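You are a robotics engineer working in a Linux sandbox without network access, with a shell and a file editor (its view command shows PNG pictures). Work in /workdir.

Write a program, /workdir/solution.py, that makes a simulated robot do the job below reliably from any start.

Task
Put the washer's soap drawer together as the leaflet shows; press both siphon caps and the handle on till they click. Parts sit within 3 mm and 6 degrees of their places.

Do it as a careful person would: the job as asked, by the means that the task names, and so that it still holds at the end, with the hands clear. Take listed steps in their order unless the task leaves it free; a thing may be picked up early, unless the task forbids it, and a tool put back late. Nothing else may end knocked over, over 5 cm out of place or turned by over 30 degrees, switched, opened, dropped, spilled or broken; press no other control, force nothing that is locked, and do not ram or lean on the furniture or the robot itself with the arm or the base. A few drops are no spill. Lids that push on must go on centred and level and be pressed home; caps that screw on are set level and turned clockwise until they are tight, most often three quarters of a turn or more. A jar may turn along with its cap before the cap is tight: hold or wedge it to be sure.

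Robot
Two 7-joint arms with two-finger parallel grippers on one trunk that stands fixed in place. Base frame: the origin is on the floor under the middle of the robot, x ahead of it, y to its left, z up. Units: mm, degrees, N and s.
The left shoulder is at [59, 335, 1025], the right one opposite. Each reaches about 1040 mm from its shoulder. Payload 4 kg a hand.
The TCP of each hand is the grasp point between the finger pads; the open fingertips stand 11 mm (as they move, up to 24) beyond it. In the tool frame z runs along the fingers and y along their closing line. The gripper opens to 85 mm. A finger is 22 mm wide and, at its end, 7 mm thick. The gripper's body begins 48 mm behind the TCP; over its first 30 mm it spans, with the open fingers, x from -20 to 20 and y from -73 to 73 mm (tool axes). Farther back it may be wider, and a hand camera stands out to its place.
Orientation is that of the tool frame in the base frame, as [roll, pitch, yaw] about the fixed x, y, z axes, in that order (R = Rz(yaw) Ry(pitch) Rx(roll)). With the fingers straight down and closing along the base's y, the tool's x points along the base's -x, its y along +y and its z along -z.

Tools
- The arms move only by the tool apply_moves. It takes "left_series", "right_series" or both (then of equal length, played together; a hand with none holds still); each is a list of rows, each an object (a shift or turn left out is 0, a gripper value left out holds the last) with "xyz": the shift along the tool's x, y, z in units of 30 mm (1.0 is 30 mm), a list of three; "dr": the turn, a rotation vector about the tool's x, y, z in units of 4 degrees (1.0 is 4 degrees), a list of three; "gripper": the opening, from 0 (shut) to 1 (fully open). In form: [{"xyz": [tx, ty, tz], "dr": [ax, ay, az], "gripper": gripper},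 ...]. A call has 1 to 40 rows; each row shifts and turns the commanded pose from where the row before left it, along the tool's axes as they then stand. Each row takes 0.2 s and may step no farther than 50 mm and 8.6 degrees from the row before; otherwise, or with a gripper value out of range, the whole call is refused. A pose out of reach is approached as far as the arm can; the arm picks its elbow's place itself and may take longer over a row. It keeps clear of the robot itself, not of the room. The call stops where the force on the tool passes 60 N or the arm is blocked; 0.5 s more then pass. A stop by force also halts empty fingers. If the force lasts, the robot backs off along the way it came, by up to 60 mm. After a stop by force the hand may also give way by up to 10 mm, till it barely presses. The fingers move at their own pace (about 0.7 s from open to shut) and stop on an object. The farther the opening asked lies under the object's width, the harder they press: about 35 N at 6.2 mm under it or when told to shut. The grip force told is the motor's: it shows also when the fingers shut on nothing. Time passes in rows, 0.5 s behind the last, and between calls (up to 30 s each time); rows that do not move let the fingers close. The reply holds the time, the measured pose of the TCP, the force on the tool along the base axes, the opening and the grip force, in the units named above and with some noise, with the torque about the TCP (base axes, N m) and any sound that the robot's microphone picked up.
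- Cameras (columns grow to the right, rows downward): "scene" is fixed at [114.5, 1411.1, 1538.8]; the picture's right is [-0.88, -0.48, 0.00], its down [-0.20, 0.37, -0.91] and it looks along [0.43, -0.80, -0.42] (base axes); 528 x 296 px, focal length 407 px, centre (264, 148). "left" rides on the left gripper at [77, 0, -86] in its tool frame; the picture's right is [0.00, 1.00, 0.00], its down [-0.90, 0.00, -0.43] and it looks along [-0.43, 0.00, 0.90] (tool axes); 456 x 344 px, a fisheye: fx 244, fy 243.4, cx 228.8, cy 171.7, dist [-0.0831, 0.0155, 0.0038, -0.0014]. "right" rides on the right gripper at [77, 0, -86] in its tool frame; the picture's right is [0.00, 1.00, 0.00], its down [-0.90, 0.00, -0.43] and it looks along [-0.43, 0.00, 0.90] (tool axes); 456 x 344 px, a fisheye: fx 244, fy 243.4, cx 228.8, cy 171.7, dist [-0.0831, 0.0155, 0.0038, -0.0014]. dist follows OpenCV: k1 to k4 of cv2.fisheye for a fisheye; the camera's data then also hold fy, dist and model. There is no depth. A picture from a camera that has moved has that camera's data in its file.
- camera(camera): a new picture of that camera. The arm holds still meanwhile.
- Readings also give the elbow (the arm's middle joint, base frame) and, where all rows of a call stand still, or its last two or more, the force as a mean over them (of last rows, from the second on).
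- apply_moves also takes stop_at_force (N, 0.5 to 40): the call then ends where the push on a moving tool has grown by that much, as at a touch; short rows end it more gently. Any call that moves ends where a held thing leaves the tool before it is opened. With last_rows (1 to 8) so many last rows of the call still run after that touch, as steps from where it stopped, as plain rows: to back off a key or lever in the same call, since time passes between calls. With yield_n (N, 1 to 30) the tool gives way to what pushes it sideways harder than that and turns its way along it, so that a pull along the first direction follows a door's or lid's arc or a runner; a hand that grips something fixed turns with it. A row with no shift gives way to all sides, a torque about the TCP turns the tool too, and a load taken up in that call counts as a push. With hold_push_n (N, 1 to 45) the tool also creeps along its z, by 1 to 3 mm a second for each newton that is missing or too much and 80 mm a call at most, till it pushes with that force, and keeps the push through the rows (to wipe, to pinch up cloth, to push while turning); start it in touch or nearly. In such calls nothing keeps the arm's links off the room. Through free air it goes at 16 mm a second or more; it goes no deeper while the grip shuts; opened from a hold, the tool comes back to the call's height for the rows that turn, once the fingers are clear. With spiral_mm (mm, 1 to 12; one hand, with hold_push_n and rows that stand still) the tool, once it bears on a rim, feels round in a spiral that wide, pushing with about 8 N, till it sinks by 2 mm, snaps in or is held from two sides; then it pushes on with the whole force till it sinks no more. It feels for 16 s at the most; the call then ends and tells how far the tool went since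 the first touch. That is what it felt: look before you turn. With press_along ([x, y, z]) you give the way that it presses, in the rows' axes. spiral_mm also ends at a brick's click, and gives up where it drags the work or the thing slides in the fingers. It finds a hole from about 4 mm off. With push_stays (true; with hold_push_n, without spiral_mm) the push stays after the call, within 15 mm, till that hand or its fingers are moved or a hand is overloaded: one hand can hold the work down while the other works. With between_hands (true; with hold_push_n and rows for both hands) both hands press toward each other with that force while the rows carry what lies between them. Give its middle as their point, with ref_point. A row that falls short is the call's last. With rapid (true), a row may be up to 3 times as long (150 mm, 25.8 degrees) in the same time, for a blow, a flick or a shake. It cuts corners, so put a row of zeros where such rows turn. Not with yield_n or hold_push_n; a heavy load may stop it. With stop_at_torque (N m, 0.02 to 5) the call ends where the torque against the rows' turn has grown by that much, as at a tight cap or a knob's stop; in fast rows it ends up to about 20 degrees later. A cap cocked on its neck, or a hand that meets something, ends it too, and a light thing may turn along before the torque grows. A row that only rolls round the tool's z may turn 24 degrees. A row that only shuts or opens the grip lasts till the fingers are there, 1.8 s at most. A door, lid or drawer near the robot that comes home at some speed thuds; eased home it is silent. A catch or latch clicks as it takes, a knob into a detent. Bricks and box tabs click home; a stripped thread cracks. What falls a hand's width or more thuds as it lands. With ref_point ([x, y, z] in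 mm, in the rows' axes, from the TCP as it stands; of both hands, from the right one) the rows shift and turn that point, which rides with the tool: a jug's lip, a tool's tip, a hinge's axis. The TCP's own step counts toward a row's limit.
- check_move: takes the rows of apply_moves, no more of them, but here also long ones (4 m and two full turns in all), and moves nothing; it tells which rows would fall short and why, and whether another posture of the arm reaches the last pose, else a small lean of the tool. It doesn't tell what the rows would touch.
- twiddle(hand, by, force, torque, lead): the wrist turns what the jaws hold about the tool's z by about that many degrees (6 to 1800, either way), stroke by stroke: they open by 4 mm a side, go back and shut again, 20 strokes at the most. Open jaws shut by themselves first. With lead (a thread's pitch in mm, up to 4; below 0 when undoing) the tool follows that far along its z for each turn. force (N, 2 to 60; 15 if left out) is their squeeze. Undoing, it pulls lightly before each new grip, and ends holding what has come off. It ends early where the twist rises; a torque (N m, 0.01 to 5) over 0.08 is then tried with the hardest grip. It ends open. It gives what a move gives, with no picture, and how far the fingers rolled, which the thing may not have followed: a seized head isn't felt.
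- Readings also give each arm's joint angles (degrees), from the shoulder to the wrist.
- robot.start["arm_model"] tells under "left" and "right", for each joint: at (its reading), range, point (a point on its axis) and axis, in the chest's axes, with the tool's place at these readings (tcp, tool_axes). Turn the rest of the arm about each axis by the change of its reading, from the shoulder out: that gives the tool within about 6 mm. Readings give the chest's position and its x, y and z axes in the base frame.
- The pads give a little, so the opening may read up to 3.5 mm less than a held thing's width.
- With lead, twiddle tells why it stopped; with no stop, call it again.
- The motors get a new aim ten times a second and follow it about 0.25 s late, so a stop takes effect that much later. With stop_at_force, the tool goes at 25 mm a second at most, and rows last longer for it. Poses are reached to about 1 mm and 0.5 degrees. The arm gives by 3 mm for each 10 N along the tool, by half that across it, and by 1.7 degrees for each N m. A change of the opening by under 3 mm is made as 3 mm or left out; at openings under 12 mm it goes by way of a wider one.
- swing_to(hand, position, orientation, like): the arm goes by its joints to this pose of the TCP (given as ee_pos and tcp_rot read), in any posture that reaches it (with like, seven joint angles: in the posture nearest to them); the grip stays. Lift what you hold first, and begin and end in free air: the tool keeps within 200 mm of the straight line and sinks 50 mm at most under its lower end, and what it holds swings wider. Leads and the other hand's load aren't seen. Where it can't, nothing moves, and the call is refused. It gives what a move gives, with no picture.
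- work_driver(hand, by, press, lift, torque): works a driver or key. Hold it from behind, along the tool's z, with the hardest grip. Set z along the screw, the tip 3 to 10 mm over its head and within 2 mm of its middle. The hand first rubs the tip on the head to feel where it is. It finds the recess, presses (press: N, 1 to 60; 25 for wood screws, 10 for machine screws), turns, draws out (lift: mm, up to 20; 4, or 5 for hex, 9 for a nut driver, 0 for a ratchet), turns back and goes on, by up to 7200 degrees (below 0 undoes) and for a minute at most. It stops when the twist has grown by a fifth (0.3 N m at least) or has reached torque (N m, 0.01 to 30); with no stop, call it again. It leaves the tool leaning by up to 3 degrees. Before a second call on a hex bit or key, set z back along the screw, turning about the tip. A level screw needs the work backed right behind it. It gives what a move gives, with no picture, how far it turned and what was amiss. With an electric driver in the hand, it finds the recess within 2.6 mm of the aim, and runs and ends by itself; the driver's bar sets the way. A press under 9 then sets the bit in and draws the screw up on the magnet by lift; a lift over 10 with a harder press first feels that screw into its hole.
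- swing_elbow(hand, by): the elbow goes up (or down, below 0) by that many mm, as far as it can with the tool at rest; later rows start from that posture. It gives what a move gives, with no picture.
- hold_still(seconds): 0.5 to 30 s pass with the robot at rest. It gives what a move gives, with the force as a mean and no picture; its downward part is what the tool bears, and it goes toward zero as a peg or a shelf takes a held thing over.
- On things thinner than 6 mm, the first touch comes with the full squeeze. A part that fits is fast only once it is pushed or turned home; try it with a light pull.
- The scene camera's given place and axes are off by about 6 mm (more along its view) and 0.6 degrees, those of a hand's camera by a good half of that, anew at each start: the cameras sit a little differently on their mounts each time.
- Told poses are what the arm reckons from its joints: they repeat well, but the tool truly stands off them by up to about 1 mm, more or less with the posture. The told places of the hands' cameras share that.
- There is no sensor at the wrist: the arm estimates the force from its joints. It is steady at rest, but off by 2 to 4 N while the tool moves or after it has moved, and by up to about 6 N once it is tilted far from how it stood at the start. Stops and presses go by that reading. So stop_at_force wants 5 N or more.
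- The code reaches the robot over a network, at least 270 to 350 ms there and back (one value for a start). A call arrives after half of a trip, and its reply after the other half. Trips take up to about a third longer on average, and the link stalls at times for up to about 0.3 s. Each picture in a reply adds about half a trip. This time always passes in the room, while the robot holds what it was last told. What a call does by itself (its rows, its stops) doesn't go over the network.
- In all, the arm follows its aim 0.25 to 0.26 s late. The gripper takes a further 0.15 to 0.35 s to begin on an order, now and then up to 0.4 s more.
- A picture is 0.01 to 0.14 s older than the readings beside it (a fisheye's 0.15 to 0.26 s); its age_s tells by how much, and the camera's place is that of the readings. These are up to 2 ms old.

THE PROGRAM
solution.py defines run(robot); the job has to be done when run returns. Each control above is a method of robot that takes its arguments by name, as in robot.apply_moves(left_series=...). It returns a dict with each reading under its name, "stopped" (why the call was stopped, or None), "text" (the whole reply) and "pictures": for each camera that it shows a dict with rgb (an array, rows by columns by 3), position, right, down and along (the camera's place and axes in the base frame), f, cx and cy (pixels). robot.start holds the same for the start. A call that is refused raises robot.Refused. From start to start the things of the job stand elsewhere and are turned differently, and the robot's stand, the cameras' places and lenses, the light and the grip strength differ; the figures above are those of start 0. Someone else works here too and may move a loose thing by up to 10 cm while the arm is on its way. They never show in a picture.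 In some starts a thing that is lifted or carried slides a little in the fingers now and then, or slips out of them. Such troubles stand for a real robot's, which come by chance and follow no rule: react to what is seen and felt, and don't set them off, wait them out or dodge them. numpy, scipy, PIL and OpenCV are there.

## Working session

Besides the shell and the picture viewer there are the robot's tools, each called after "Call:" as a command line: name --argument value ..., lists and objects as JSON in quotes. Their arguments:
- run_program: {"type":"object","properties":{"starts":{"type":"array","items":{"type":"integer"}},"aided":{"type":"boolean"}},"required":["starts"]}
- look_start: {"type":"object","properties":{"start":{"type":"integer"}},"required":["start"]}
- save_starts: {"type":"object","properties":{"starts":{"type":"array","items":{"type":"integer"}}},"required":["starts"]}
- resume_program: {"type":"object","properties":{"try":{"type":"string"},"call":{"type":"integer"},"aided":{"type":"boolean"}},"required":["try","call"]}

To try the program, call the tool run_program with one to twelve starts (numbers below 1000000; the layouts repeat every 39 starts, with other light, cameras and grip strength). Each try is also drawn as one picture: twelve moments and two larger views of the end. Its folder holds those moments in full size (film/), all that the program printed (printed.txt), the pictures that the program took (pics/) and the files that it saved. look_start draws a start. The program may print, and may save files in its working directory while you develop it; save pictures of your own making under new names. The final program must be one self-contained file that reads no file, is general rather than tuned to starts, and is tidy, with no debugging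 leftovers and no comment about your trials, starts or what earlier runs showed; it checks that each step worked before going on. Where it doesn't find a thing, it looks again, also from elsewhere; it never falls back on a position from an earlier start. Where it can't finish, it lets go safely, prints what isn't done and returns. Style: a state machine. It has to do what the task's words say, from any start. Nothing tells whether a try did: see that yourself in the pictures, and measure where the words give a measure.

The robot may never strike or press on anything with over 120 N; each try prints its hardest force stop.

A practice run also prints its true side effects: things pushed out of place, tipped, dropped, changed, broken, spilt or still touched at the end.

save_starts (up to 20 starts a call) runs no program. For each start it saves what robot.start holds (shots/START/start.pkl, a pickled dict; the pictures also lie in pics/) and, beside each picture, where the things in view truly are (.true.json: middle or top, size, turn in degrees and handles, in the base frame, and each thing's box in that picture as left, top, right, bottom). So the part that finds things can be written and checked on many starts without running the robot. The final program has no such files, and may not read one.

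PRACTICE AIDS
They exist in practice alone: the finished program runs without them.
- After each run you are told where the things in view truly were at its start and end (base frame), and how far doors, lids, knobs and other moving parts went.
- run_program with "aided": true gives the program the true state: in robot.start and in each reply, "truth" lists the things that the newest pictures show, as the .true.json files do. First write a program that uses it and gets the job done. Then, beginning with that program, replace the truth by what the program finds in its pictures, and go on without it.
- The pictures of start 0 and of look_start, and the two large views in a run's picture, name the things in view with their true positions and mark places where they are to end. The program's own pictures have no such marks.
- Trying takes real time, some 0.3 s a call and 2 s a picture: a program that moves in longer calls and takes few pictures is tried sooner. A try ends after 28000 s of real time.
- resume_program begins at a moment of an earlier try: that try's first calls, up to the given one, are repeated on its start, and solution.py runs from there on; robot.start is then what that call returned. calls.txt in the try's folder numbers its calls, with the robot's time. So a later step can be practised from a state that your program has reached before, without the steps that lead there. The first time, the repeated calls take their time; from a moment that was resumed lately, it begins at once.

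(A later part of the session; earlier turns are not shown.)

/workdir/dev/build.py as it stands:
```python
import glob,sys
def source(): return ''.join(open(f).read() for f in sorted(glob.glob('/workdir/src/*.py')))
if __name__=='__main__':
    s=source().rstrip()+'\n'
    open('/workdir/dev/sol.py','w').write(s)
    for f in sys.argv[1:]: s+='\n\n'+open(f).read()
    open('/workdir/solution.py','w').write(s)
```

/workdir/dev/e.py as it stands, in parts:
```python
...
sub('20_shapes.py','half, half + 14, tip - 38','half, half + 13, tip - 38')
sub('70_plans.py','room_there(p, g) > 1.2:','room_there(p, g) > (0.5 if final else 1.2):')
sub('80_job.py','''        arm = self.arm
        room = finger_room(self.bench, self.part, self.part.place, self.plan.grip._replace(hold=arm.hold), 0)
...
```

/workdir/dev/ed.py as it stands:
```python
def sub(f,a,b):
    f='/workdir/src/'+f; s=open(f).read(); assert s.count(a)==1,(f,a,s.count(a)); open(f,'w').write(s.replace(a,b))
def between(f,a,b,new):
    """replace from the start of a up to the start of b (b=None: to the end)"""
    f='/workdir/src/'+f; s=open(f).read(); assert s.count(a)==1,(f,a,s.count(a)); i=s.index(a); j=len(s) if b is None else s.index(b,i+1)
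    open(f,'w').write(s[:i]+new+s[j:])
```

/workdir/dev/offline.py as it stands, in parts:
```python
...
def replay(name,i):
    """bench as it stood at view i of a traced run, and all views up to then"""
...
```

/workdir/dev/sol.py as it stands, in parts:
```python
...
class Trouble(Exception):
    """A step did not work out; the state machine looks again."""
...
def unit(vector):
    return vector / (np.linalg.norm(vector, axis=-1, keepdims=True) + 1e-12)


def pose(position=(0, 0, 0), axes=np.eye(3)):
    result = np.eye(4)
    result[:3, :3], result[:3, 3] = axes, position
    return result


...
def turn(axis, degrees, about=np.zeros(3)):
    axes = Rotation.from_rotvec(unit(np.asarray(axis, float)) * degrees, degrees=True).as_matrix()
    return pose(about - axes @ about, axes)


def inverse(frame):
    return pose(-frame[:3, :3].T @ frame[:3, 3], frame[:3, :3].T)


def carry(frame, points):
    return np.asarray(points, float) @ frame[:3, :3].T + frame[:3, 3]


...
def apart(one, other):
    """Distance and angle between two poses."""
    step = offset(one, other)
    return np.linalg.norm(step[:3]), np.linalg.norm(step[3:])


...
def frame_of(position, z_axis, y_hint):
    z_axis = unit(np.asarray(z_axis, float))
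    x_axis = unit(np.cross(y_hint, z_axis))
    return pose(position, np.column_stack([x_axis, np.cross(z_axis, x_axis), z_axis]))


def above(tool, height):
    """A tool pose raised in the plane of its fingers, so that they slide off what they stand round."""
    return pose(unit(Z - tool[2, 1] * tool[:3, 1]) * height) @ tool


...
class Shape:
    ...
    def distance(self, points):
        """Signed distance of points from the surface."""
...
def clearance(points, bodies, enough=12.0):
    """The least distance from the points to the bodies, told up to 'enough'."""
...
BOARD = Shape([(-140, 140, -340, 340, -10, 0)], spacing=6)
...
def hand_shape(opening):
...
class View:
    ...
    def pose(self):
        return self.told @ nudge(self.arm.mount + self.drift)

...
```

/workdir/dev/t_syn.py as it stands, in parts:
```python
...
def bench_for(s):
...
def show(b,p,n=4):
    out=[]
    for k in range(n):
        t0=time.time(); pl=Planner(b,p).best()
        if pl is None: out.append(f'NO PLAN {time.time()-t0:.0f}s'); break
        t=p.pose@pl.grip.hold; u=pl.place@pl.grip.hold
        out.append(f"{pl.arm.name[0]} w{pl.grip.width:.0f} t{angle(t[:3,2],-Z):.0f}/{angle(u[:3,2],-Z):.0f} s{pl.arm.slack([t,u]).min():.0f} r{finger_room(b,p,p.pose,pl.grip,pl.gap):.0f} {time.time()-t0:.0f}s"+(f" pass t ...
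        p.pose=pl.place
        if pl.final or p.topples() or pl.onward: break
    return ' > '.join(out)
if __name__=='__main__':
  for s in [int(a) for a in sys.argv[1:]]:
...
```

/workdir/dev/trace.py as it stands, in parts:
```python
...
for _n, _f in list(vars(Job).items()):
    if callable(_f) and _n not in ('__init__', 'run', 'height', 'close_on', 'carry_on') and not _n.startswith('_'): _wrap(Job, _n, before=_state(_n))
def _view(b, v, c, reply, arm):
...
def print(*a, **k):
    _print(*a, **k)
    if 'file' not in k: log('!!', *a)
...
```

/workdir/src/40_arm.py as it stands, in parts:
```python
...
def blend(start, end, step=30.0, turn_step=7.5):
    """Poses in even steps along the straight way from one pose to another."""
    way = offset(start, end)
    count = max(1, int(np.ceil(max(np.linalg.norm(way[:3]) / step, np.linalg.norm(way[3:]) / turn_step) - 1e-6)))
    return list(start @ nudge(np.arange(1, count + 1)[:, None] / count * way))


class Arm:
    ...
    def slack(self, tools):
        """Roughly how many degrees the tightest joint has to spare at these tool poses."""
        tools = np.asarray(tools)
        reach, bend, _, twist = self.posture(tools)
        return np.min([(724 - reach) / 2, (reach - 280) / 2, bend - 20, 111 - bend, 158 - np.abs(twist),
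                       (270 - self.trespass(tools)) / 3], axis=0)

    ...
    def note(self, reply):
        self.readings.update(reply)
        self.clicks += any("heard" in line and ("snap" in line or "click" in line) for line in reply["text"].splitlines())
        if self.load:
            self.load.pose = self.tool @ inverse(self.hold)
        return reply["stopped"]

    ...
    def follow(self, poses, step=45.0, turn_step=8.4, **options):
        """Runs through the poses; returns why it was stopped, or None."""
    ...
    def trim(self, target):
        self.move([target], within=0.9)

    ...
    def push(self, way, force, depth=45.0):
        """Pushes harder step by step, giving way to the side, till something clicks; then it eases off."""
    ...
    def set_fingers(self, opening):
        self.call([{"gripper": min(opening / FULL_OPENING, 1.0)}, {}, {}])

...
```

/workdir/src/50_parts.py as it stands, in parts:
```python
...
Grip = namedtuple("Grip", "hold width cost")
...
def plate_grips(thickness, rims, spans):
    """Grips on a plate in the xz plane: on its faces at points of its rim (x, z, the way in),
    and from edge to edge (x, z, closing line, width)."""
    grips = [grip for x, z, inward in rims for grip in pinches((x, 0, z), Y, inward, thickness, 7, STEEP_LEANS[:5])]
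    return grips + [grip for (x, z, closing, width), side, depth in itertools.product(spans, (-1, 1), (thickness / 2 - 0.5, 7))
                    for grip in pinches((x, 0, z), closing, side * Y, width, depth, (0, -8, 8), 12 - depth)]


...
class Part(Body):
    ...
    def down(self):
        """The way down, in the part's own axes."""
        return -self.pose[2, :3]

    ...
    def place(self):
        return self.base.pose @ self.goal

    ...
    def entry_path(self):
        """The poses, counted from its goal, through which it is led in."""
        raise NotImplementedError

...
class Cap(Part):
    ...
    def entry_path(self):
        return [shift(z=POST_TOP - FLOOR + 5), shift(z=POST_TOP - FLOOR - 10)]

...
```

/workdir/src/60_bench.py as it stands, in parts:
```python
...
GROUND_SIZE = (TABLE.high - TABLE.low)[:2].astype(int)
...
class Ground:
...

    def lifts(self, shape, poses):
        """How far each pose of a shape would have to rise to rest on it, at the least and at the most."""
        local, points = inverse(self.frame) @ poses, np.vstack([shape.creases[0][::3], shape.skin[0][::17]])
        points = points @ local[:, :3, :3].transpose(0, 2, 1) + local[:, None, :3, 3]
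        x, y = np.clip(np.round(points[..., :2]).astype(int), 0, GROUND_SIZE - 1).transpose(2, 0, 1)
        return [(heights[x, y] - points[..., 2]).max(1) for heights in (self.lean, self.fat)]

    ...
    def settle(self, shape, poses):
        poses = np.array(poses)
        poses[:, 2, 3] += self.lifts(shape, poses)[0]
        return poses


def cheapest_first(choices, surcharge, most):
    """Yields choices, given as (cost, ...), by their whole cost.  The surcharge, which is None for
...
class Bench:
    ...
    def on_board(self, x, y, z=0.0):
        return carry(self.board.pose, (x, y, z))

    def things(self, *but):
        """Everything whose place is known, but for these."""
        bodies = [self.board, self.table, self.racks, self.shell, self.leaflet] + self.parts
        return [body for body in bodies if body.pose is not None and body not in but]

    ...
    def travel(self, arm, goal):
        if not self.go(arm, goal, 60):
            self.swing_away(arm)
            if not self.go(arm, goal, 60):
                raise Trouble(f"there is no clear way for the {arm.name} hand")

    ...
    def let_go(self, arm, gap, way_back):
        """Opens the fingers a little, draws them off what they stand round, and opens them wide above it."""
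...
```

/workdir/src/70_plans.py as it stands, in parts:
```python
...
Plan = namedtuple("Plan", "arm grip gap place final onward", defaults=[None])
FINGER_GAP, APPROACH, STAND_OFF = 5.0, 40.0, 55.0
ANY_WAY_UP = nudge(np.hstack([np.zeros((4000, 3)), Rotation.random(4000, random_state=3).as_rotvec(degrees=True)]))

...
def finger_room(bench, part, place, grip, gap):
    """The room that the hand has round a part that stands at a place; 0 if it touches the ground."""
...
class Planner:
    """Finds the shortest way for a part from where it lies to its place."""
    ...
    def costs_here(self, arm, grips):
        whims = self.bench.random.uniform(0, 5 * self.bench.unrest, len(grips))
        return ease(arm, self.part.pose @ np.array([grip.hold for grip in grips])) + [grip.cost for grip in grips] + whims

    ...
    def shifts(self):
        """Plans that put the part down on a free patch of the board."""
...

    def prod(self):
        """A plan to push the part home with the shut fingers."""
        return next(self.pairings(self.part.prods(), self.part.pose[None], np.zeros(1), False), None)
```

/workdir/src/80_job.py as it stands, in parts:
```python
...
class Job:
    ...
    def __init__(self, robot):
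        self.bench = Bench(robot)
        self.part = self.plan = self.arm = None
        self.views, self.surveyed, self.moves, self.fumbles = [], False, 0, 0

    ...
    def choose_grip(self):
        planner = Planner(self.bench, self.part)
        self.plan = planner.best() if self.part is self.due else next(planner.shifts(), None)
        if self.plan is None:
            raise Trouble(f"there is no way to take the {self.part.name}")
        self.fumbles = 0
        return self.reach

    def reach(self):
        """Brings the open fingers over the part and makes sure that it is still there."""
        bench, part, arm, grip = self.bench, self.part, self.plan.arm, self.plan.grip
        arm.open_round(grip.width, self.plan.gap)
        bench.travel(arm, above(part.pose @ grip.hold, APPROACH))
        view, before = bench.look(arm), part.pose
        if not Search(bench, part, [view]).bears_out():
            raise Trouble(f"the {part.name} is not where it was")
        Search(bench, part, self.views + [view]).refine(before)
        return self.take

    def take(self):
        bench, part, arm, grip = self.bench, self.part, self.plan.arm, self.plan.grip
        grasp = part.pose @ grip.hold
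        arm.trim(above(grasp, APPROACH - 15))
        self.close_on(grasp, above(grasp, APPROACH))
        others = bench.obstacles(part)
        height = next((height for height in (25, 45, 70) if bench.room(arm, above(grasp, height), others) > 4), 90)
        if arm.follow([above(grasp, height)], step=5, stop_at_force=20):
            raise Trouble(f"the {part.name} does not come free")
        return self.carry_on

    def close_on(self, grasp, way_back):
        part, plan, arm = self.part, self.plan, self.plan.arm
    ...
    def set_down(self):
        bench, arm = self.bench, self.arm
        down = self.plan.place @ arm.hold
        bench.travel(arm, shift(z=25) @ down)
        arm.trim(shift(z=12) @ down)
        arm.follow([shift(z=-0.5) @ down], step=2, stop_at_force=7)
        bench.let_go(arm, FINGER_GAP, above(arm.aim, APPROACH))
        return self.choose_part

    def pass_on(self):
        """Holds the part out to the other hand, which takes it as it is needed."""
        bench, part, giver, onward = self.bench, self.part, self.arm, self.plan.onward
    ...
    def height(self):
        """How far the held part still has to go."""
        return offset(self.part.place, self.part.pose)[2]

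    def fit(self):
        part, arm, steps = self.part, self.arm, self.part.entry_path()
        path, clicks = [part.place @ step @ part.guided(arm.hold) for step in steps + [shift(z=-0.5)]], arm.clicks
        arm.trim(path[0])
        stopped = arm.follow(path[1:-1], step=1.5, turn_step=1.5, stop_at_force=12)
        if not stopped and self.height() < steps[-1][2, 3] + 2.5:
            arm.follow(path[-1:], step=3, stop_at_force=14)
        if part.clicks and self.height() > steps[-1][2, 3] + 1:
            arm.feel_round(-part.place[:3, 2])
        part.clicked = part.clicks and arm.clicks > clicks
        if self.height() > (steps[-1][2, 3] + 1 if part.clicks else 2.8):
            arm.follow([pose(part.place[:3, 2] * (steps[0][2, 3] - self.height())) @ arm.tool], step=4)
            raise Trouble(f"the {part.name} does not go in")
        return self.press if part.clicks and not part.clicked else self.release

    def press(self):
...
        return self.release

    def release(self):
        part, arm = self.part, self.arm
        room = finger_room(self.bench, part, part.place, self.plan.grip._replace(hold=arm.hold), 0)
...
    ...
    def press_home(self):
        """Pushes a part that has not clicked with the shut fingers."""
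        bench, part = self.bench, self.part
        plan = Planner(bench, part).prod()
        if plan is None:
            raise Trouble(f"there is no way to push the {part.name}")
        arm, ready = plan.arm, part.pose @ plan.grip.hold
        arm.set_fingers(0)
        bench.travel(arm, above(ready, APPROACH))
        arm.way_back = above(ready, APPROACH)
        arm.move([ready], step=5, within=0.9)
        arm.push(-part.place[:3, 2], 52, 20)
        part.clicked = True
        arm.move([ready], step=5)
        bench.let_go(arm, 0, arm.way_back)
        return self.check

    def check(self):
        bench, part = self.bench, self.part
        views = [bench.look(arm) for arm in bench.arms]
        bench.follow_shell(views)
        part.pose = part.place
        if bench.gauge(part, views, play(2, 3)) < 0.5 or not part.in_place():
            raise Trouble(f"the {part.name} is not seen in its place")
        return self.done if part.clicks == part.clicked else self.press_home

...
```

```bash
cd /workdir/dev; python3 - <<'E'
from ed import *
sub('50_parts.py','''    return grips + [grip for (x, z, closing, width), side, depth in itertools.product(spans, (-1, 1), (thickness / 2 - 0.5, 7))
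''','''    depths = (thickness / 2 - 0.5, thickness / 2 + 0.7, 7)
    return grips + [grip for (x, z, closing, width), side, depth in itertools.product(spans, (-1, 1), depths)
''')
sub('70_plans.py','''    def prod(self):''','''    def openness(self, places):
        """How far the part's middle would be from other things and from the edges of the board."""
        bench, middles = self.bench, (places @ np.r_[self.part.shape.middle, 1])[:, :3]
        rooms = [body.shape.distance(carry(inverse(body.pose), middles)) + (body is bench.racks) * 45
                 for body in bench.things(self.part, bench.board, bench.table)]
        inside = (BOARD.high[:2] - np.abs(carry(inverse(bench.board.pose), middles)[:, :2])).min(1)
        return np.minimum(np.min(rooms + [1.5 * inside + 35], axis=0), 95)

    def pushers(self, way, length, ground):
        """Poses of the shut fingers just behind the part, from which they can push it along the ground."""
        part, hull, across = self.part, hand_shape(0).hull, np.cross(Z, way)
        points = carry(part.pose, part.shape.hull)
        points = points[np.abs((points - part.middle) @ across) < 9]
        rear = part.middle + way * ((points - part.middle) @ way).min()
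        level = ground.level(rear + np.arange(-20, length, 3)[:, None] * way + np.array([-12, 0, 12])[:, None, None] * across) + 1.2
        points = points[points[:, 2] > level + 1.5]
        for (axis, lean), yaw in itertools.product(PUSHING_LEANS if len(points) else (), range(0, 360, 90)):
            tool = frame_of(part.middle, -Z, across) @ turn(axis, lean) @ turn(Z, yaw)
            tool[2, 3] += level - carry(tool, hull)[:, 2].min()
            fingers = carry(tool, hull)
            fingers = fingers[fingers[:, 2] < points[:, 2].max() + 2]
            tool[:3, 3] += way * ((points @ way).min() - (fingers @ way).max() - PUSHING_GAP) + across * (
                (part.middle - fingers.mean(0)) @ across)
            yield Grip(inverse(part.pose) @ tool, 0, 0.3 * abs(lean))

    def shove(self):
        """A plan that pushes the part out into the open with the shut fingers, or None."""
        bench, part, choices = self.bench, self.part, []
        ground, lengths = bench.ground(part), np.arange(5, 120, 5)
        for way in map(heading, range(0, 360, 15)):
            places = np.array([pose(way * length) @ part.pose for length in lengths])
            free = np.cumprod(ground.lifts(part.shape, places)[0] < 1.5) * (lengths >= 20)
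            costs = np.where(free, 0.15 * lengths - self.openness(places), np.inf)
            best = costs.argmin()
            grips = list(self.pushers(way, lengths[best], ground)) if free.any() else []
            for arm in bench.arms if grips else ():
                choices += [(cost + costs[best], arm, grip, places[best])
                            for cost, grip in zip(self.costs_here(arm, grips), grips) if np.isfinite(cost)]

        def cramped(arm, grip, place):
            start = part.pose @ grip.hold
            way_in = np.vstack([carry(above(start, height), hand_shape(0).hull) for height in (0, 12, 25, APPROACH)])
            room = min(finger_room(bench, part, part.pose, grip, 0), clearance(way_in, [part]))
            for step in blend(part.pose, place, 15):
                room = min(room, finger_room(bench, part, step, grip, 0)) if room > 1.2 else room
            return 5 * (PUSHING_GAP - room) if room > 1.2 and arm.slack([place @ grip.hold])[0] > 0 else None

        return next((Plan(arm, grip, 0, place, False) for arm, grip, place in cheapest_first(choices, cramped, 30)), None)

    def prod(self):''')
sub('70_plans.py','''ANY_WAY_UP =''','''PUSHING_GAP, PUSHING_LEANS = 4.0, [(X, 0)] + list(itertools.product((X, Y), (-15, 15, -30, 30)))
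ANY_WAY_UP =''')
sub('60_bench.py','''    def lifts(self, shape, poses):''','''    def level(self, points):
        """Its greatest height, in the base frame, under these points."""
        squares = np.clip(np.round(carry(inverse(self.frame), points)[..., :2]).astype(int), 0, GROUND_SIZE - 1)
        return self.fat[squares[..., 0], squares[..., 1]].max() + self.frame[2, 3]

    def lifts(self, shape, poses):''')
sub('80_job.py','''        self.plan = planner.best() if self.part is self.due else next(planner.shifts(), None)
        if self.plan is None:
            raise Trouble(f"there is no way to take the {self.part.name}")
        self.fumbles = 0
        return self.reach
''','''        self.plan = planner.best() if self.part is self.due else next(planner.shifts(), None)
        if self.plan is None or self.misses > 1:
            self.plan, self.misses = planner.shove() or self.plan, 0
        if self.plan is None:
            raise Trouble(f"there is no way to take the {self.part.name}")
        self.fumbles = 0
        return self.reach if self.plan.grip.width else self.shove

    def shove(self):
        """Pushes a part that the fingers cannot get round out into the open."""
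        part, arm = self.part, self.plan.arm
        self.come_behind(self.plan)
        way = unit(self.plan.place[:3, 3] - part.pose[:3, 3])
        arm.follow([pose(PUSHING_GAP * way) @ self.plan.place @ self.plan.grip.hold], step=4, stop_at_force=12)
        part.pose = pose(-PUSHING_GAP * way) @ arm.tool @ inverse(self.plan.grip.hold)
        arm.follow([pose(-PUSHING_GAP * way) @ arm.tool], step=4)
        self.bench.let_go(arm, 0, above(arm.aim, APPROACH))
        return self.choose_part

    def come_behind(self, plan):
        """Brings the shut fingers down behind the part."""
        arm, ready = plan.arm, self.part.pose @ plan.grip.hold
        arm.set_fingers(0)
        self.bench.travel(arm, above(ready, APPROACH))
        arm.trim(above(ready, APPROACH - 15))
        arm.way_back = above(ready, APPROACH)
        if arm.follow([ready], step=5, stop_at_force=10) and apart(arm.tool, ready)[0] > 3:
            raise Trouble(f"the fingers met something on the way to the {self.part.name}")
''')
between('80_job.py','''        arm, ready = plan.arm, part.pose @ plan.grip.hold
        arm.set_fingers(0)
        bench.travel(arm, above(ready, APPROACH))
        arm.way_back = above(ready, APPROACH)
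        arm.move''','''    def check(self):''','''        self.come_behind(plan)
        ready = plan.arm.aim
        plan.arm.push(-part.place[:3, 2], part.hardest_push, 20)
        part.clicked = True
        plan.arm.follow([ready], step=5)
        bench.let_go(plan.arm, 0, plan.arm.way_back)
        return self.check

''')
sub('80_job.py','''self.views, self.surveyed, self.moves, self.fumbles = [], False, 0, 0''','''self.views, self.surveyed, self.moves, self.misses, self.fumbles = [], False, 0, 0, 0''')
sub('80_job.py','''        self.close_on(grasp, above(grasp, APPROACH))
        others''','''        self.misses += 1
        self.close_on(grasp, above(grasp, APPROACH))
        self.misses = 0
        others''')
sub('80_job.py','''        if self.height() > (steps[-1][2, 3] + 1 if part.clicks else 2.8):
            arm.follow([pose(part.place[:3, 2] * (steps[0][2, 3] - self.height())) @ arm.tool], step=4)
            raise Trouble(f"the {part.name} does not go in")
        return self.press if part.clicks and not part.clicked else self.release

    def press(self):
        self.part.clicked = self.arm.push(-self.part.place[:3, 2], self.part.hardest_push, self.height() + 3.5)
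        return self.release

    def release(self):
        part, arm = self.part, self.arm
''','''        if not part.clicked and self.height() > (steps[-1][2, 3] + 1 if part.clicks else 2.8):
            return self.back_out
        return self.press if part.clicks and not part.clicked else self.release

    def press(self):
        """A part that has not clicked is only let go if it will stay where it is."""
        part = self.part
        part.clicked = self.arm.push(-part.place[:3, 2], part.hardest_push, self.height() + 3.5)
        return self.release if part.clicked or part.down[2] < -0.9 else self.back_out

    def back_out(self):
        part, arm = self.part, self.arm
        arm.follow([pose(part.place[:3, 2] * (part.entry_path()[0][2, 3] - self.height())) @ arm.tool], step=4)
        raise Trouble(f"the {part.name} does not go in")

    def release(self):
        part, arm, clicks = self.part, self.arm, self.arm.clicks
''')
sub('80_job.py','''above(arm.aim, APPROACH))
        return self.check

    def press_home''','''above(arm.aim, APPROACH))
        part.clicked = part.clicked and arm.clicks >= clicks
        return self.check

    def press_home''')
sub('40_arm.py','''        self.clicks += any("heard" in line and ("snap" in line or "click" in line) for line in reply["text"].splitlines())
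''','''        sounds = " ".join(line for line in reply["text"].splitlines() if "heard" in line)
        self.clicks += sounds.count("snap") + sounds.count("click") - sounds.count("pop")
''')
E
sed -i "s/'height', 'close_on', 'carry_on')/'height', 'close_on', 'carry_on', 'come_behind')/" trace.py
cat > t_shove.py <<'E'
from t_syn import *
def sh(b,p):
    for k in range(3):
        t0=time.time(); pl=Planner(b,p).shove()
        if pl is None: print('   no shove',round(time.time()-t0)); return
        t=p.pose@pl.grip.hold; d=pl.place[:3,3]-p.pose[:3,3]
        print('   shove',pl.arm.name,np.round(d),'tool z',np.round(t[:3,2],2),'tip',np.round(carry(t,24*Z)-p.middle),'room',round(finger_room(b,p,p.pose,pl.grip,0),1),f'{time.time()-t0:.0f}s')
        p.pose=b.ground(p).settle(p.shape,[pl.place])[0]; keep=p.pose; r=show(b,p); print('   ',r); p.pose=keep
        if 'NO PLAN' not in r: return
if __name__=='__main__':
    b,V=replay('022_start25',73); sh(b,b.parts[6])
    b,V=replay('022_start0',143); sh(b,b.parts[9])
    for s,k,x,y,yaw in ((20,3,5,156,27),(23,9,-53,-37,94),(1,1,84,-177,313),(20,1,-46,16,135)):
        b=bench_for(s); p=b.parts[k]
        for q in b.parts[:k]: q.pose=q.place
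        for rest in p.rests[:1]:
            p.pose=b.ground(p).settle(p.shape,[pose(b.on_board(x,y))@turn(Z,yaw)@rest@pose(-p.shape.middle)])[0]
            print(s,p.name); sh(b,p)
E
export OMP_NUM_THREADS=1 OPENBLAS_NUM_THREADS=1; python3 t_shove.py
```

```text
   shove right [ -6. -24.   0.] tool z [ 0.07  0.25 -0.97] tip [14. 52. -5.] room 1.8 2s
    r w63 t14/41 s29 r8 1s pass t61
   shove left [-115.    0.    0.] tool z [-0.   -0.26 -0.97] tip [67. -2. -4.] room 4.1 1s
    l w14 t1/0 s25 r8 0s
20 short divider
   no shove 0
23 handle
   shove left [ -30. -111.    0.] tool z [ 0.07  0.25 -0.97] tip [18. 67.  7.] room 4.4 1s
    l w14 t0/0 s39 r8 0s
1 siphon cap
   shove right [50.  0.  0.] tool z [ 0.  0. -1.] tip [-38.   0. -10.] room 8.0 0s
    r w22 t19/19 s18 r8 5s > r w22 t46/45 s17 r8 2s > l w22 t10/10 s26 r8 1s
20 siphon cap
   shove left [-10. -39.   0.] tool z [ 0.07  0.25 -0.97] tip [11. 39.  4.] room 4.6 0s
    NO PLAN 20s
   shove right [  0. -20.   0.] tool z [ 0.  0. -1.] tip [  0.  38. -10.] room 8.0 0s
    NO PLAN 24s
   shove right [  0. -20.   0.] tool z [-0. -0. -1.] tip [  0.  38. -10.] room 8.0 0s
    l w22 t38/60 s18 r3 8s > l w22 t10/10 s26 r8 2s
```

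```bash
cd /workdir/dev; python3 build.py trace.py; wc -l ../src/*; ls /workdir; ls /workdir/dev; cat resume.py; cat trace.py
```

```text
    97 ../src/10_head.py
   263 ../src/20_shapes.py
   288 ../src/30_vision.py
   189 ../src/40_arm.py
   325 ../src/50_parts.py
   426 ../src/60_bench.py
   211 ../src/70_plans.py
   311 ../src/80_job.py
  2110 total
dev
pics
runs
shots
solution.py
src
src_v1
start0
tmp
tools_view.py
base.py
build.py
cal.pkl
cal4.pkl
dims.py
e.py
e1.py
e2.py
e3.py
ed.py
f1.py
fitlib.py
kit.pkl
lg
mounts.pkl
offline.py
ortho.py
pv.pkl
resume.py
sheet.py
sl
sol.py
t1.py
t_board.py
t_cache.py
t_cal.py
t_col.py
t_cover.py
t_crop.py
t_d1.py
t_find.py
t_lay.py
t_pads.py
t_pads2.py
t_pads3.py
t_pads4.py
t_pads5.py
t_pads6.py
t_pads7.py
t_plan.py
t_post.py
t_rand.py
t_route.py
t_s.py
t_shove.py
t_syn.py
trace.py
vis.py
x_collect.py
x_drag.py
x_h1.py
x_h2.py
x_jit.py
x_prof.py
x_t.py
x_under.py
"""python3 resume.py RUN CALL STATE [extra.py]: debug build that goes on from that state"""
import sys,glob,pickle,base64,subprocess
run,call,state=sys.argv[1],int(sys.argv[2]),sys.argv[3]
S=[s for s in pickle.load(open(glob.glob('/workdir/runs/*'+run)[0]+'/states.pkl','rb')) if s[0]==call and s[1]==state][-1]
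subprocess.run(['python3','build.py','trace.py']+sys.argv[4:])
open('/workdir/solution.py','a').write('\nRESUME=%r\n'%((call,state,base64.b64encode(S[2]).decode()),))


# ---- debug tracing (development only)
import pickle, time, os, sys
np.set_printoptions(suppress=True, linewidth=200, precision=2)
_LOG = open('log.txt', 'w'); _REC = []; _JOB = [None]
def log(*a): print(*a, file=_LOG, flush=True)
def _r(x, n=1): return np.round(np.asarray(x, float), n).tolist()
def _wrap(cls, name, after=None, before=None):
    f = getattr(cls, name)
    def g(self, *a, **k):
        c = before(self, *a, **k) if before else None
        r = f(self, *a, **k)
        if after: after(self, r, c, *a, **k)
        return r
    g.__name__ = name; setattr(cls, name, g)
def _snapshot(b):
    return dict(shell=b.shell.pose, leaflet=b.leaflet.pose, board=b.board.pose, parts=[(p.pose, p.fitted) for p in b.parts], mounts=[a.mount for a in b.arms], white=[a.white for a in b.arms],
                loads=[(b.parts.index(a.load), a.hold) if a.load else None for a in b.arms])
import io, base64
_STATES = []; _CALLS = [0]
def _objects(job):
    b = job.bench
    return [job, b, *b.arms, b.board, b.table, b.racks, b.shell, b.leaflet, b.surrounds, *b.parts]
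def _freeze(job):
    objs = _objects(job)
    class P(pickle.Pickler):
        def persistent_id(self, o):
            for i, x in enumerate(objs):
                if o is x: return ('obj', i)
            if isinstance(o, tuple) and hasattr(o, '_fields'): return ('nt', type(o).__name__, tuple(o))
            if isinstance(o, View): return ('none',)
    f = io.BytesIO()
    P(f).dump([{k: v for k, v in vars(o).items() if k not in ('robot', 'readings', 'shape', 'views', 'goal', 'rack', 'base', 'name', 'colour', 'parts', 'arms')} for o in objs])
    return f.getvalue()
def _thaw(job, data):
    objs = _objects(job)
    class U(pickle.Unpickler):
        def persistent_load(self, t):
            return objs[t[1]] if t[0] == 'obj' else globals()[t[1]](*t[2]) if t[0] == 'nt' else None
    for o, d in zip(objs, U(io.BytesIO(data)).load()): vars(o).update(d)
class _Counted:
    def __init__(self, robot): self._r = robot
    def __getattr__(self, k):
        f = getattr(self._r, k)
        if k in ('start', 'Refused'): return f
        def g(*a, **kw):
            _CALLS[0] += 1
            return f(*a, **kw)
        return g
def _state(name):
    def before(job, *a, **k):
        _JOB[0] = job
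        _STATES.append((_CALLS[0], name, _freeze(job)))
        log(f"== {name} [{job.part.name if job.part else ''}] t={job.bench.readings['time_s']:.0f} cpu={time.process_time():.0f} views={len(_REC)} call={_CALLS[0]}")
    return before
for _n, _f in list(vars(Job).items()):
    if callable(_f) and _n not in ('__init__', 'run', 'height', 'close_on', 'carry_on', 'come_behind') and not _n.startswith('_'): _wrap(Job, _n, before=_state(_n))
def _view(b, v, c, reply, arm):
    v.index = len(_REC)
    _REC.append(dict(pic=reply['pictures'][arm.name], arm=arm.name, readings={k: x for k, x in reply.items() if k not in ('pictures', 'arm_model')}, snap=_snapshot(b)))
_wrap(Bench, 'view', _view)
def _truth(b, p):
    T = [t for t in b.readings.get('truth') or [] if p.name in t['name']]
    return _r(min([p.middle - t['centre'] for t in T], key=np.linalg.norm)) if T and p.pose is not None else ''
def _rel(b, p): return _r(carry(inverse(b.board.pose), p.middle)) if p.pose is not None else None
_MER = []
_wrap(Search, 'refine', lambda b, r, c, *a: _MER.append(round(float(r), 2)))
def _spot(s, r, c):
    b, p, views = s.bench, s.part, [e.view for e in s.evidence]
    log('  spot', p.name, r, _rel(b, p), _r(p.down, 2) if r else '', _MER[-8:], _truth(b, p), [v.index for v in views][:4]); _MER.clear()
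_wrap(Search, 'spot', _spot, lambda *a: _MER.clear()); _wrap(Search, 'confirm', _spot, lambda *a: _MER.clear())
def _gauge(b, r, c, p, views, slack):
    log('  gauge', p.name, round(float(r), 2), 'moved', _r(offset(c[0], p.pose)), 'to place', _r(offset(p.place, p.pose)), 'shell', _r(offset(c[1], b.shell.pose)), _truth(b, p), [v.index for v in views])
_wrap(Bench, 'gauge', _gauge, lambda b, p, v, s: (next((a.tool @ inverse(a.hold) for a in b.arms if a.load is p), p.pose), b.shell.pose))
_wrap(Cap, 'bore', lambda p, r, c, v, o: log('  bore', v.index, round(float(r), 2)))
def _plan(job, r, c):
    pl = job.plan; t = job.part.pose @ pl.grip.hold; u = pl.place @ pl.grip.hold
    log('  plan', pl.arm.name, 'final' if pl.final else 'pass' if pl.onward else 'shift', 'w', pl.grip.width, 'tilts', _r([angle(t[:3, 2], -Z), angle(u[:3, 2], -Z)], 0), 'slack', _r(pl.arm.slack([t, u]), 0),
        'room', _r([finger_room(job.bench, job.part, job.part.pose, pl.grip, pl.gap), finger_room(job.bench, job.part, pl.place, pl.grip, 0)]), 'to', _r(carry(inverse(job.bench.board.pose), pl.place[:3, 3]), 0))
_wrap(Job, 'choose_grip', _plan)
_wrap(Job, 'reach', lambda job, r, c: (log('  reach', _MER, _r(offset(c, job.part.pose)), _truth(job.bench, job.part)), _MER.clear()), lambda job: (_MER.clear(), job.part.pose)[1])
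_NC = [0]
def _call(arm, r, c, rows, **o):
    t = arm.readings['text']; _NC[0] += 1
    extra = ' | '.join(l for l in t.split('\n') if l and not any(l.startswith(k) for k in ('time_s', 'left_', 'right_', 'chest', 'left joints', 'right joints', 'head pan')))
    if o or r or extra or (len(rows) <= 3 and (arm.load or rows[0].get('gripper') == 0)):
        h = _r(offset(arm.load.place, arm.load.pose)) if arm.load and apart(arm.load.place, arm.load.pose)[0] < 80 else ''
        log('   call', arm.name[0], len(rows), o or '', 'F', _r(arm.reading('force'), 0), 'open', arm.opening, float(arm.reading('grasp_force')), h, r or extra[:200])
_wrap(Arm, 'call', _call)
def _follow(arm, r, c, poses, *a, **k):
    d = apart(arm.tool, poses[-1])
    if (d[0] > 4 or d[1] > 2) and sys._getframe(2).f_code.co_name not in ('press', 'push'):
        log('   short', arm.name, _r(d), 'goal', _r(poses[-1][:3, 3], 0), _r(poses[-1][:3, 2], 2), 'model', _r([x for i, x in enumerate(arm.posture(poses[-1])) if i != 2], 0), 'q', _r(arm.reading('joint angles'), 0), 'elbow', _r(arm.reading('elbow'), 0))
_wrap(Arm, 'follow', _follow)
_print = print
def print(*a, **k):
    _print(*a, **k)
    if 'file' not in k: log('!!', *a)
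_run = run
def run(robot):
    robot = _Counted(robot)
    try:
        if 'RESUME' in globals():
            _CALLS[0] = RESUME[0]; job = Job(robot); _thaw(job, base64.b64decode(RESUME[2])); job.bench.unrest = job.moves = 0
            globals().get('TWEAK', lambda job: None)(job)
            job.find_board = getattr(job, RESUME[1]); job.run()
        else: _run(robot)
    except Exception:
        import traceback; log(traceback.format_exc()); raise
    finally: pickle.dump(_REC, open('views.pkl', 'wb')); pickle.dump(_STATES, open('states.pkl', 'wb'))
```

```bash
cd /workdir/src; cat 80_job*
```

```text
# ------------------------------------------------------------------ the job

CLOSE_LOOK, MOST_SETBACKS, MOST_MOVES = 175.0, 10, 14


class Job:
    """The state machine: each state is a method that returns the next one."""

    def __init__(self, robot):
        self.bench = Bench(robot)
        self.part = self.plan = self.arm = None
        self.views, self.surveyed, self.moves, self.misses, self.fumbles = [], False, 0, 0, 0

    def run(self):
        state = self.find_board
        while state:
            try:
                state = state()
            except (Trouble, self.bench.robot.Refused) as trouble:
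                print(f"{state.__name__}: {trouble}")
                self.bench.unrest += 1
                state = self.recover if self.bench.unrest < MOST_SETBACKS + 5 else None
        missing = [part.name for part in self.bench.parts if not part.fitted]
        print("Not done: " + ", ".join(missing) if missing else "The drawer is put together.")

    @property
    def due(self):
        """The part that comes next in the leaflet."""
        return next((part for part in self.bench.parts if not part.fitted), None)

    @property
    def worn_out(self):
        return self.bench.unrest >= MOST_SETBACKS or self.moves > MOST_MOVES

    # ---- finding the kit

    def find_board(self):
        bench = self.bench
        for arm in bench.arms if bench.unrest else ():
            arm.move([shift(0, 30 * arm.side, 20) @ arm.aim @ turn(Z, 15)])
        self.views += [bench.look(arm) for arm in bench.arms]
        board = find_board(self.views)
        if board is None:
            raise Trouble("the board is not in sight")
        bench.lay_out(board)
        bench.shell.pose, bench.leaflet.pose = board @ SHELL_STANDS, board @ shift(y=-40) @ LEAFLET_STANDS
        return self.survey

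    def survey(self):
        bench, views = self.bench, self.bench.tour()
        bench.find_kit(self.views + views)
        self.views, self.surveyed = views, True
        for part in bench.parts:
            part.pose = None if part.rack is None else bench.board.pose @ part.rack
        return self.take_stock

    def search(self):
        self.views = self.bench.tour()
        return self.take_stock

    def take_stock(self):
        """Finds the loose parts; the big ones, and those whose place is known, go first."""
        loose = [part for part in self.bench.parts if not part.fitted]
        for part in sorted(loose, key=lambda part: (isinstance(part, Handle) or part.pose is None, -len(part.shape.hull))):
            Search(self.bench, part, self.views).spot()
        if self.due.pose is None:
            raise Trouble(f"the {self.due.name} is nowhere to be seen")
        return self.choose_part

    # ---- taking a part

    def choose_part(self):
        """The part that is due, or one that lies in its way."""
        if self.worn_out or self.due is None:
            return self.finish
        if self.due.pose is None:
            return self.search
        self.part = self.bench.blocker(self.due) or self.due
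        self.moves += 1
        return self.find

    def find(self):
        bench, part = self.bench, self.part
        self.views = [bench.look_at(part.marks(), wishes, CLOSE_LOOK, subject=part) for wishes in part.sides()]
        return self.size_up if Search(bench, part, self.views).confirm() else self.look_round

    def look_round(self):
        """Looks from three more sides round the spot where the part should have been."""
        bench, part, spot = self.bench, self.part, self.part.middle
        points = spot + np.array(list(itertools.product((-35, 0, 35), (-35, 0, 35), (0,))))
        self.views += [bench.look_at(points, [heading(azimuth, 60)], 205, subject=part) for azimuth in (180, 70, -70)]
        found = Search(bench, part, self.views).spot()
        return self.size_up if found and np.linalg.norm(part.middle - spot) < 50 else self.choose_part

    def size_up(self):
        bench, part = self.bench, self.part
        if part is not self.due and part is not bench.blocker(self.due):
            return self.choose_part
        if isinstance(part, Cap) and not part.orient(self.views, bench.things(part)):
            ends = [part.pose[:3, 2] * side + 0.8 * Z for side in (-1, 1)]
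            self.views += [bench.look_at(part.marks(), [end], CLOSE_LOOK, subject=part) for end in ends if end[2] > 0]
            if not part.orient(self.views, bench.things(part)) and part.down[2] < -0.8:
                raise Trouble("it is not plain which end of the cap is open")
        if part.engaged() and not (part.clicked and part.in_place()):
            return self.press_home
        return self.done if part.in_place() else self.choose_grip

    def choose_grip(self):
        planner = Planner(self.bench, self.part)
        self.plan = planner.best() if self.part is self.due else next(planner.shifts(), None)
        if self.plan is None or self.misses > 1:
            self.plan, self.misses = planner.shove() or self.plan, 0
        if self.plan is None:
            raise Trouble(f"there is no way to take the {self.part.name}")
        self.fumbles = 0
        return self.reach if self.plan.grip.width else self.shove

    def shove(self):
        """Pushes a part that the fingers cannot get round out into the open."""
        part, arm = self.part, self.plan.arm
        self.come_behind(self.plan)
        way = unit(self.plan.place[:3, 3] - part.pose[:3, 3])
        arm.follow([pose(PUSHING_GAP * way) @ self.plan.place @ self.plan.grip.hold], step=4, stop_at_force=12)
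        part.pose = pose(-PUSHING_GAP * way) @ arm.tool @ inverse(self.plan.grip.hold)
        arm.follow([pose(-PUSHING_GAP * way) @ arm.tool], step=4)
        self.bench.let_go(arm, 0, above(arm.aim, APPROACH))
        return self.choose_part

    def come_behind(self, plan):
        """Brings the shut fingers down behind the part."""
        arm, ready = plan.arm, self.part.pose @ plan.grip.hold
        arm.set_fingers(0)
        self.bench.travel(arm, above(ready, APPROACH))
        arm.trim(above(ready, APPROACH - 15))
        arm.way_back = above(ready, APPROACH)
        if arm.follow([ready], step=5, stop_at_force=10) and apart(arm.tool, ready)[0] > 3:
            raise Trouble(f"the fingers met something on the way to the {self.part.name}")

    def reach(self):
        """Brings the open fingers over the part and makes sure that it is still there."""
        bench, part, arm, grip = self.bench, self.part, self.plan.arm, self.plan.grip
        arm.open_round(grip.width, self.plan.gap)
        bench.travel(arm, above(part.pose @ grip.hold, APPROACH))
        view, before = bench.look(arm), part.pose
        if not Search(bench, part, [view]).bears_out():
            raise Trouble(f"the {part.name} is not where it was")
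        Search(bench, part, self.views + [view]).refine(before)
        return self.take

    def take(self):
        bench, part, arm, grip = self.bench, self.part, self.plan.arm, self.plan.grip
        grasp = part.pose @ grip.hold
        arm.trim(above(grasp, APPROACH - 15))
        self.misses += 1
        self.close_on(grasp, above(grasp, APPROACH))
        self.misses = 0
        others = bench.obstacles(part)
        height = next((height for height in (25, 45, 70) if bench.room(arm, above(grasp, height), others) > 4), 90)
        if arm.follow([above(grasp, height)], step=5, stop_at_force=20):
            raise Trouble(f"the {part.name} does not come free")
        return self.carry_on

    def close_on(self, grasp, way_back):
        part, plan, arm = self.part, self.plan, self.plan.arm
        arm.way_back = way_back
        if arm.follow([grasp], step=5, stop_at_force=10):
            raise Trouble(f"the fingers met something on the way to the {part.name}")
        arm.grasp(part, plan.grip.width)
        twin = inverse(part.place) @ plan.place if plan.final else np.eye(4)
        arm.load, arm.hold, arm.way_back, self.arm = part, twin @ plan.grip.hold, None, arm

    def carry_on(self):
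        return self.aim if self.plan.final else self.pass_on if self.plan.onward else self.set_down

    def set_down(self):
        bench, arm = self.bench, self.arm
        down = self.plan.place @ arm.hold
        bench.travel(arm, shift(z=25) @ down)
        arm.trim(shift(z=12) @ down)
        arm.follow([shift(z=-0.5) @ down], step=2, stop_at_force=7)
        bench.let_go(arm, FINGER_GAP, above(arm.aim, APPROACH))
        return self.choose_part

    def pass_on(self):
        """Holds the part out to the other hand, which takes it as it is needed."""
        bench, part, giver, onward = self.bench, self.part, self.arm, self.plan.onward
        taker, hold, plan = onward.arm, onward.grip.hold, self.plan
        bench.travel(giver, plan.place @ giver.hold)
        taker.open_round(onward.grip.width, onward.gap)
        bench.travel(taker, part.pose @ hold @ shift(z=-STAND_OFF))
        bench.gauge_load(giver, [bench.look(arm) for arm in bench.arms])
        way_back = part.pose @ hold @ shift(z=-STAND_OFF)
        taker.trim(part.pose @ hold @ shift(z=-30))
        self.plan = onward
        try:
            self.close_on(part.pose @ hold, way_back)
        except Trouble:
            self.plan = plan
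            raise
        bench.let_go(giver, FINGER_GAP, giver.aim @ shift(z=-STAND_OFF))
        return self.aim

    # ---- putting it in

    def aim(self):
        """Holds the part just before its place and measures how it sits in the fingers."""
        bench, part, arm = self.bench, self.part, self.arm
        bench.travel(arm, part.place @ shift(z=6) @ part.entry_path()[0] @ arm.hold)
        marks = np.vstack([part.marks(25), carry(part.place @ part.entry_path()[-1] @ inverse(part.pose), part.marks(8))])
        views = [bench.look_at(marks, wishes, CLOSE_LOOK, subject=part) for wishes in part.sides_for_aiming()]
        bench.gauge_load(arm, views + [bench.look(arm)])
        return self.fit

    def height(self):
        """How far the held part still has to go."""
        return offset(self.part.place, self.part.pose)[2]

    def fit(self):
        part, arm, steps = self.part, self.arm, self.part.entry_path()
        path, clicks = [part.place @ step @ part.guided(arm.hold) for step in steps + [shift(z=-0.5)]], arm.clicks
        arm.trim(path[0])
        stopped = arm.follow(path[1:-1], step=1.5, turn_step=1.5, stop_at_force=12)
        if not stopped and self.height() < steps[-1][2, 3] + 2.5:
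            arm.follow(path[-1:], step=3, stop_at_force=14)
        if part.clicks and self.height() > steps[-1][2, 3] + 1:
            arm.feel_round(-part.place[:3, 2])
        part.clicked = part.clicks and arm.clicks > clicks
        if not part.clicked and self.height() > (steps[-1][2, 3] + 1 if part.clicks else 2.8):
            return self.back_out
        return self.press if part.clicks and not part.clicked else self.release

    def press(self):
        """A part that has not clicked is only let go if it will stay where it is."""
        part = self.part
        part.clicked = self.arm.push(-part.place[:3, 2], part.hardest_push, self.height() + 3.5)
        return self.release if part.clicked or part.down[2] < -0.9 else self.back_out

    def back_out(self):
        part, arm = self.part, self.arm
        arm.follow([pose(part.place[:3, 2] * (part.entry_path()[0][2, 3] - self.height())) @ arm.tool], step=4)
        raise Trouble(f"the {part.name} does not go in")

    def release(self):
        part, arm, clicks = self.part, self.arm, self.arm.clicks
        room = finger_room(self.bench, part, part.place, self.plan.grip._replace(hold=arm.hold), 0)
        self.bench.let_go(arm, np.clip(room - 1, part.least_gap, FINGER_GAP), pose(5 * part.place[:3, 2]) @ above(arm.aim, APPROACH))
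        part.clicked = part.clicked and arm.clicks >= clicks
        return self.check

    def press_home(self):
        """Pushes a part that has not clicked with the shut fingers."""
        bench, part = self.bench, self.part
        plan = Planner(bench, part).prod()
        if plan is None:
            raise Trouble(f"there is no way to push the {part.name}")
        self.come_behind(plan)
        ready = plan.arm.aim
        plan.arm.push(-part.place[:3, 2], part.hardest_push, 20)
        part.clicked = True
        plan.arm.follow([ready], step=5)
        bench.let_go(plan.arm, 0, plan.arm.way_back)
        return self.check

    def check(self):
        bench, part = self.bench, self.part
        views = [bench.look(arm) for arm in bench.arms]
        bench.follow_shell(views)
        part.pose = part.place
        if bench.gauge(part, views, play(2, 3)) < 0.5 or not part.in_place():
            raise Trouble(f"the {part.name} is not seen in its place")
        return self.done if part.clicks == part.clicked else self.press_home

    def done(self):
        self.part.fitted = True
        self.bench.unrest = self.moves = 0
        return self.choose_part

    # ---- setbacks and the end

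    def recover(self):
        """Frees the hands; a part that is still held is tried again a few times before it is laid aside."""
        bench, self.arm = self.bench, None
        if not self.surveyed:
            return None if self.worn_out else self.find_board if bench.board.pose is None else self.survey
        for arm in bench.arms:
            if arm.load and arm.holding():
                self.arm = arm
            else:
                if arm.load:
                    arm.load.pose = bench.ground(arm.load).settle(arm.load.shape, [arm.load.pose])[0]
                bench.let_go(arm, 2, arm.way_back)
        if self.arm is None:
            return self.choose_part
        self.fumbles += 1
        return self.lay_aside if self.worn_out or self.fumbles > 4 else self.carry_on

    def lay_aside(self):
        part, arm = self.part, self.arm
        places = [pose(spot - part.middle) @ part.pose for spot, _ in Planner(self.bench, part).free_spots()] + [part.pose]
        places = self.bench.ground(part).settle(part.shape, places)
        costs = ease(arm, places[:-1] @ arm.hold, steepest=100)
        self.plan = self.plan._replace(place=places[np.argmin(np.r_[costs, 1e6])], final=False, onward=None)
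        return self.set_down

    def finish(self):
        for arm in self.bench.arms:
            self.bench.park(arm)


def run(robot):
    Job(robot).run()
```

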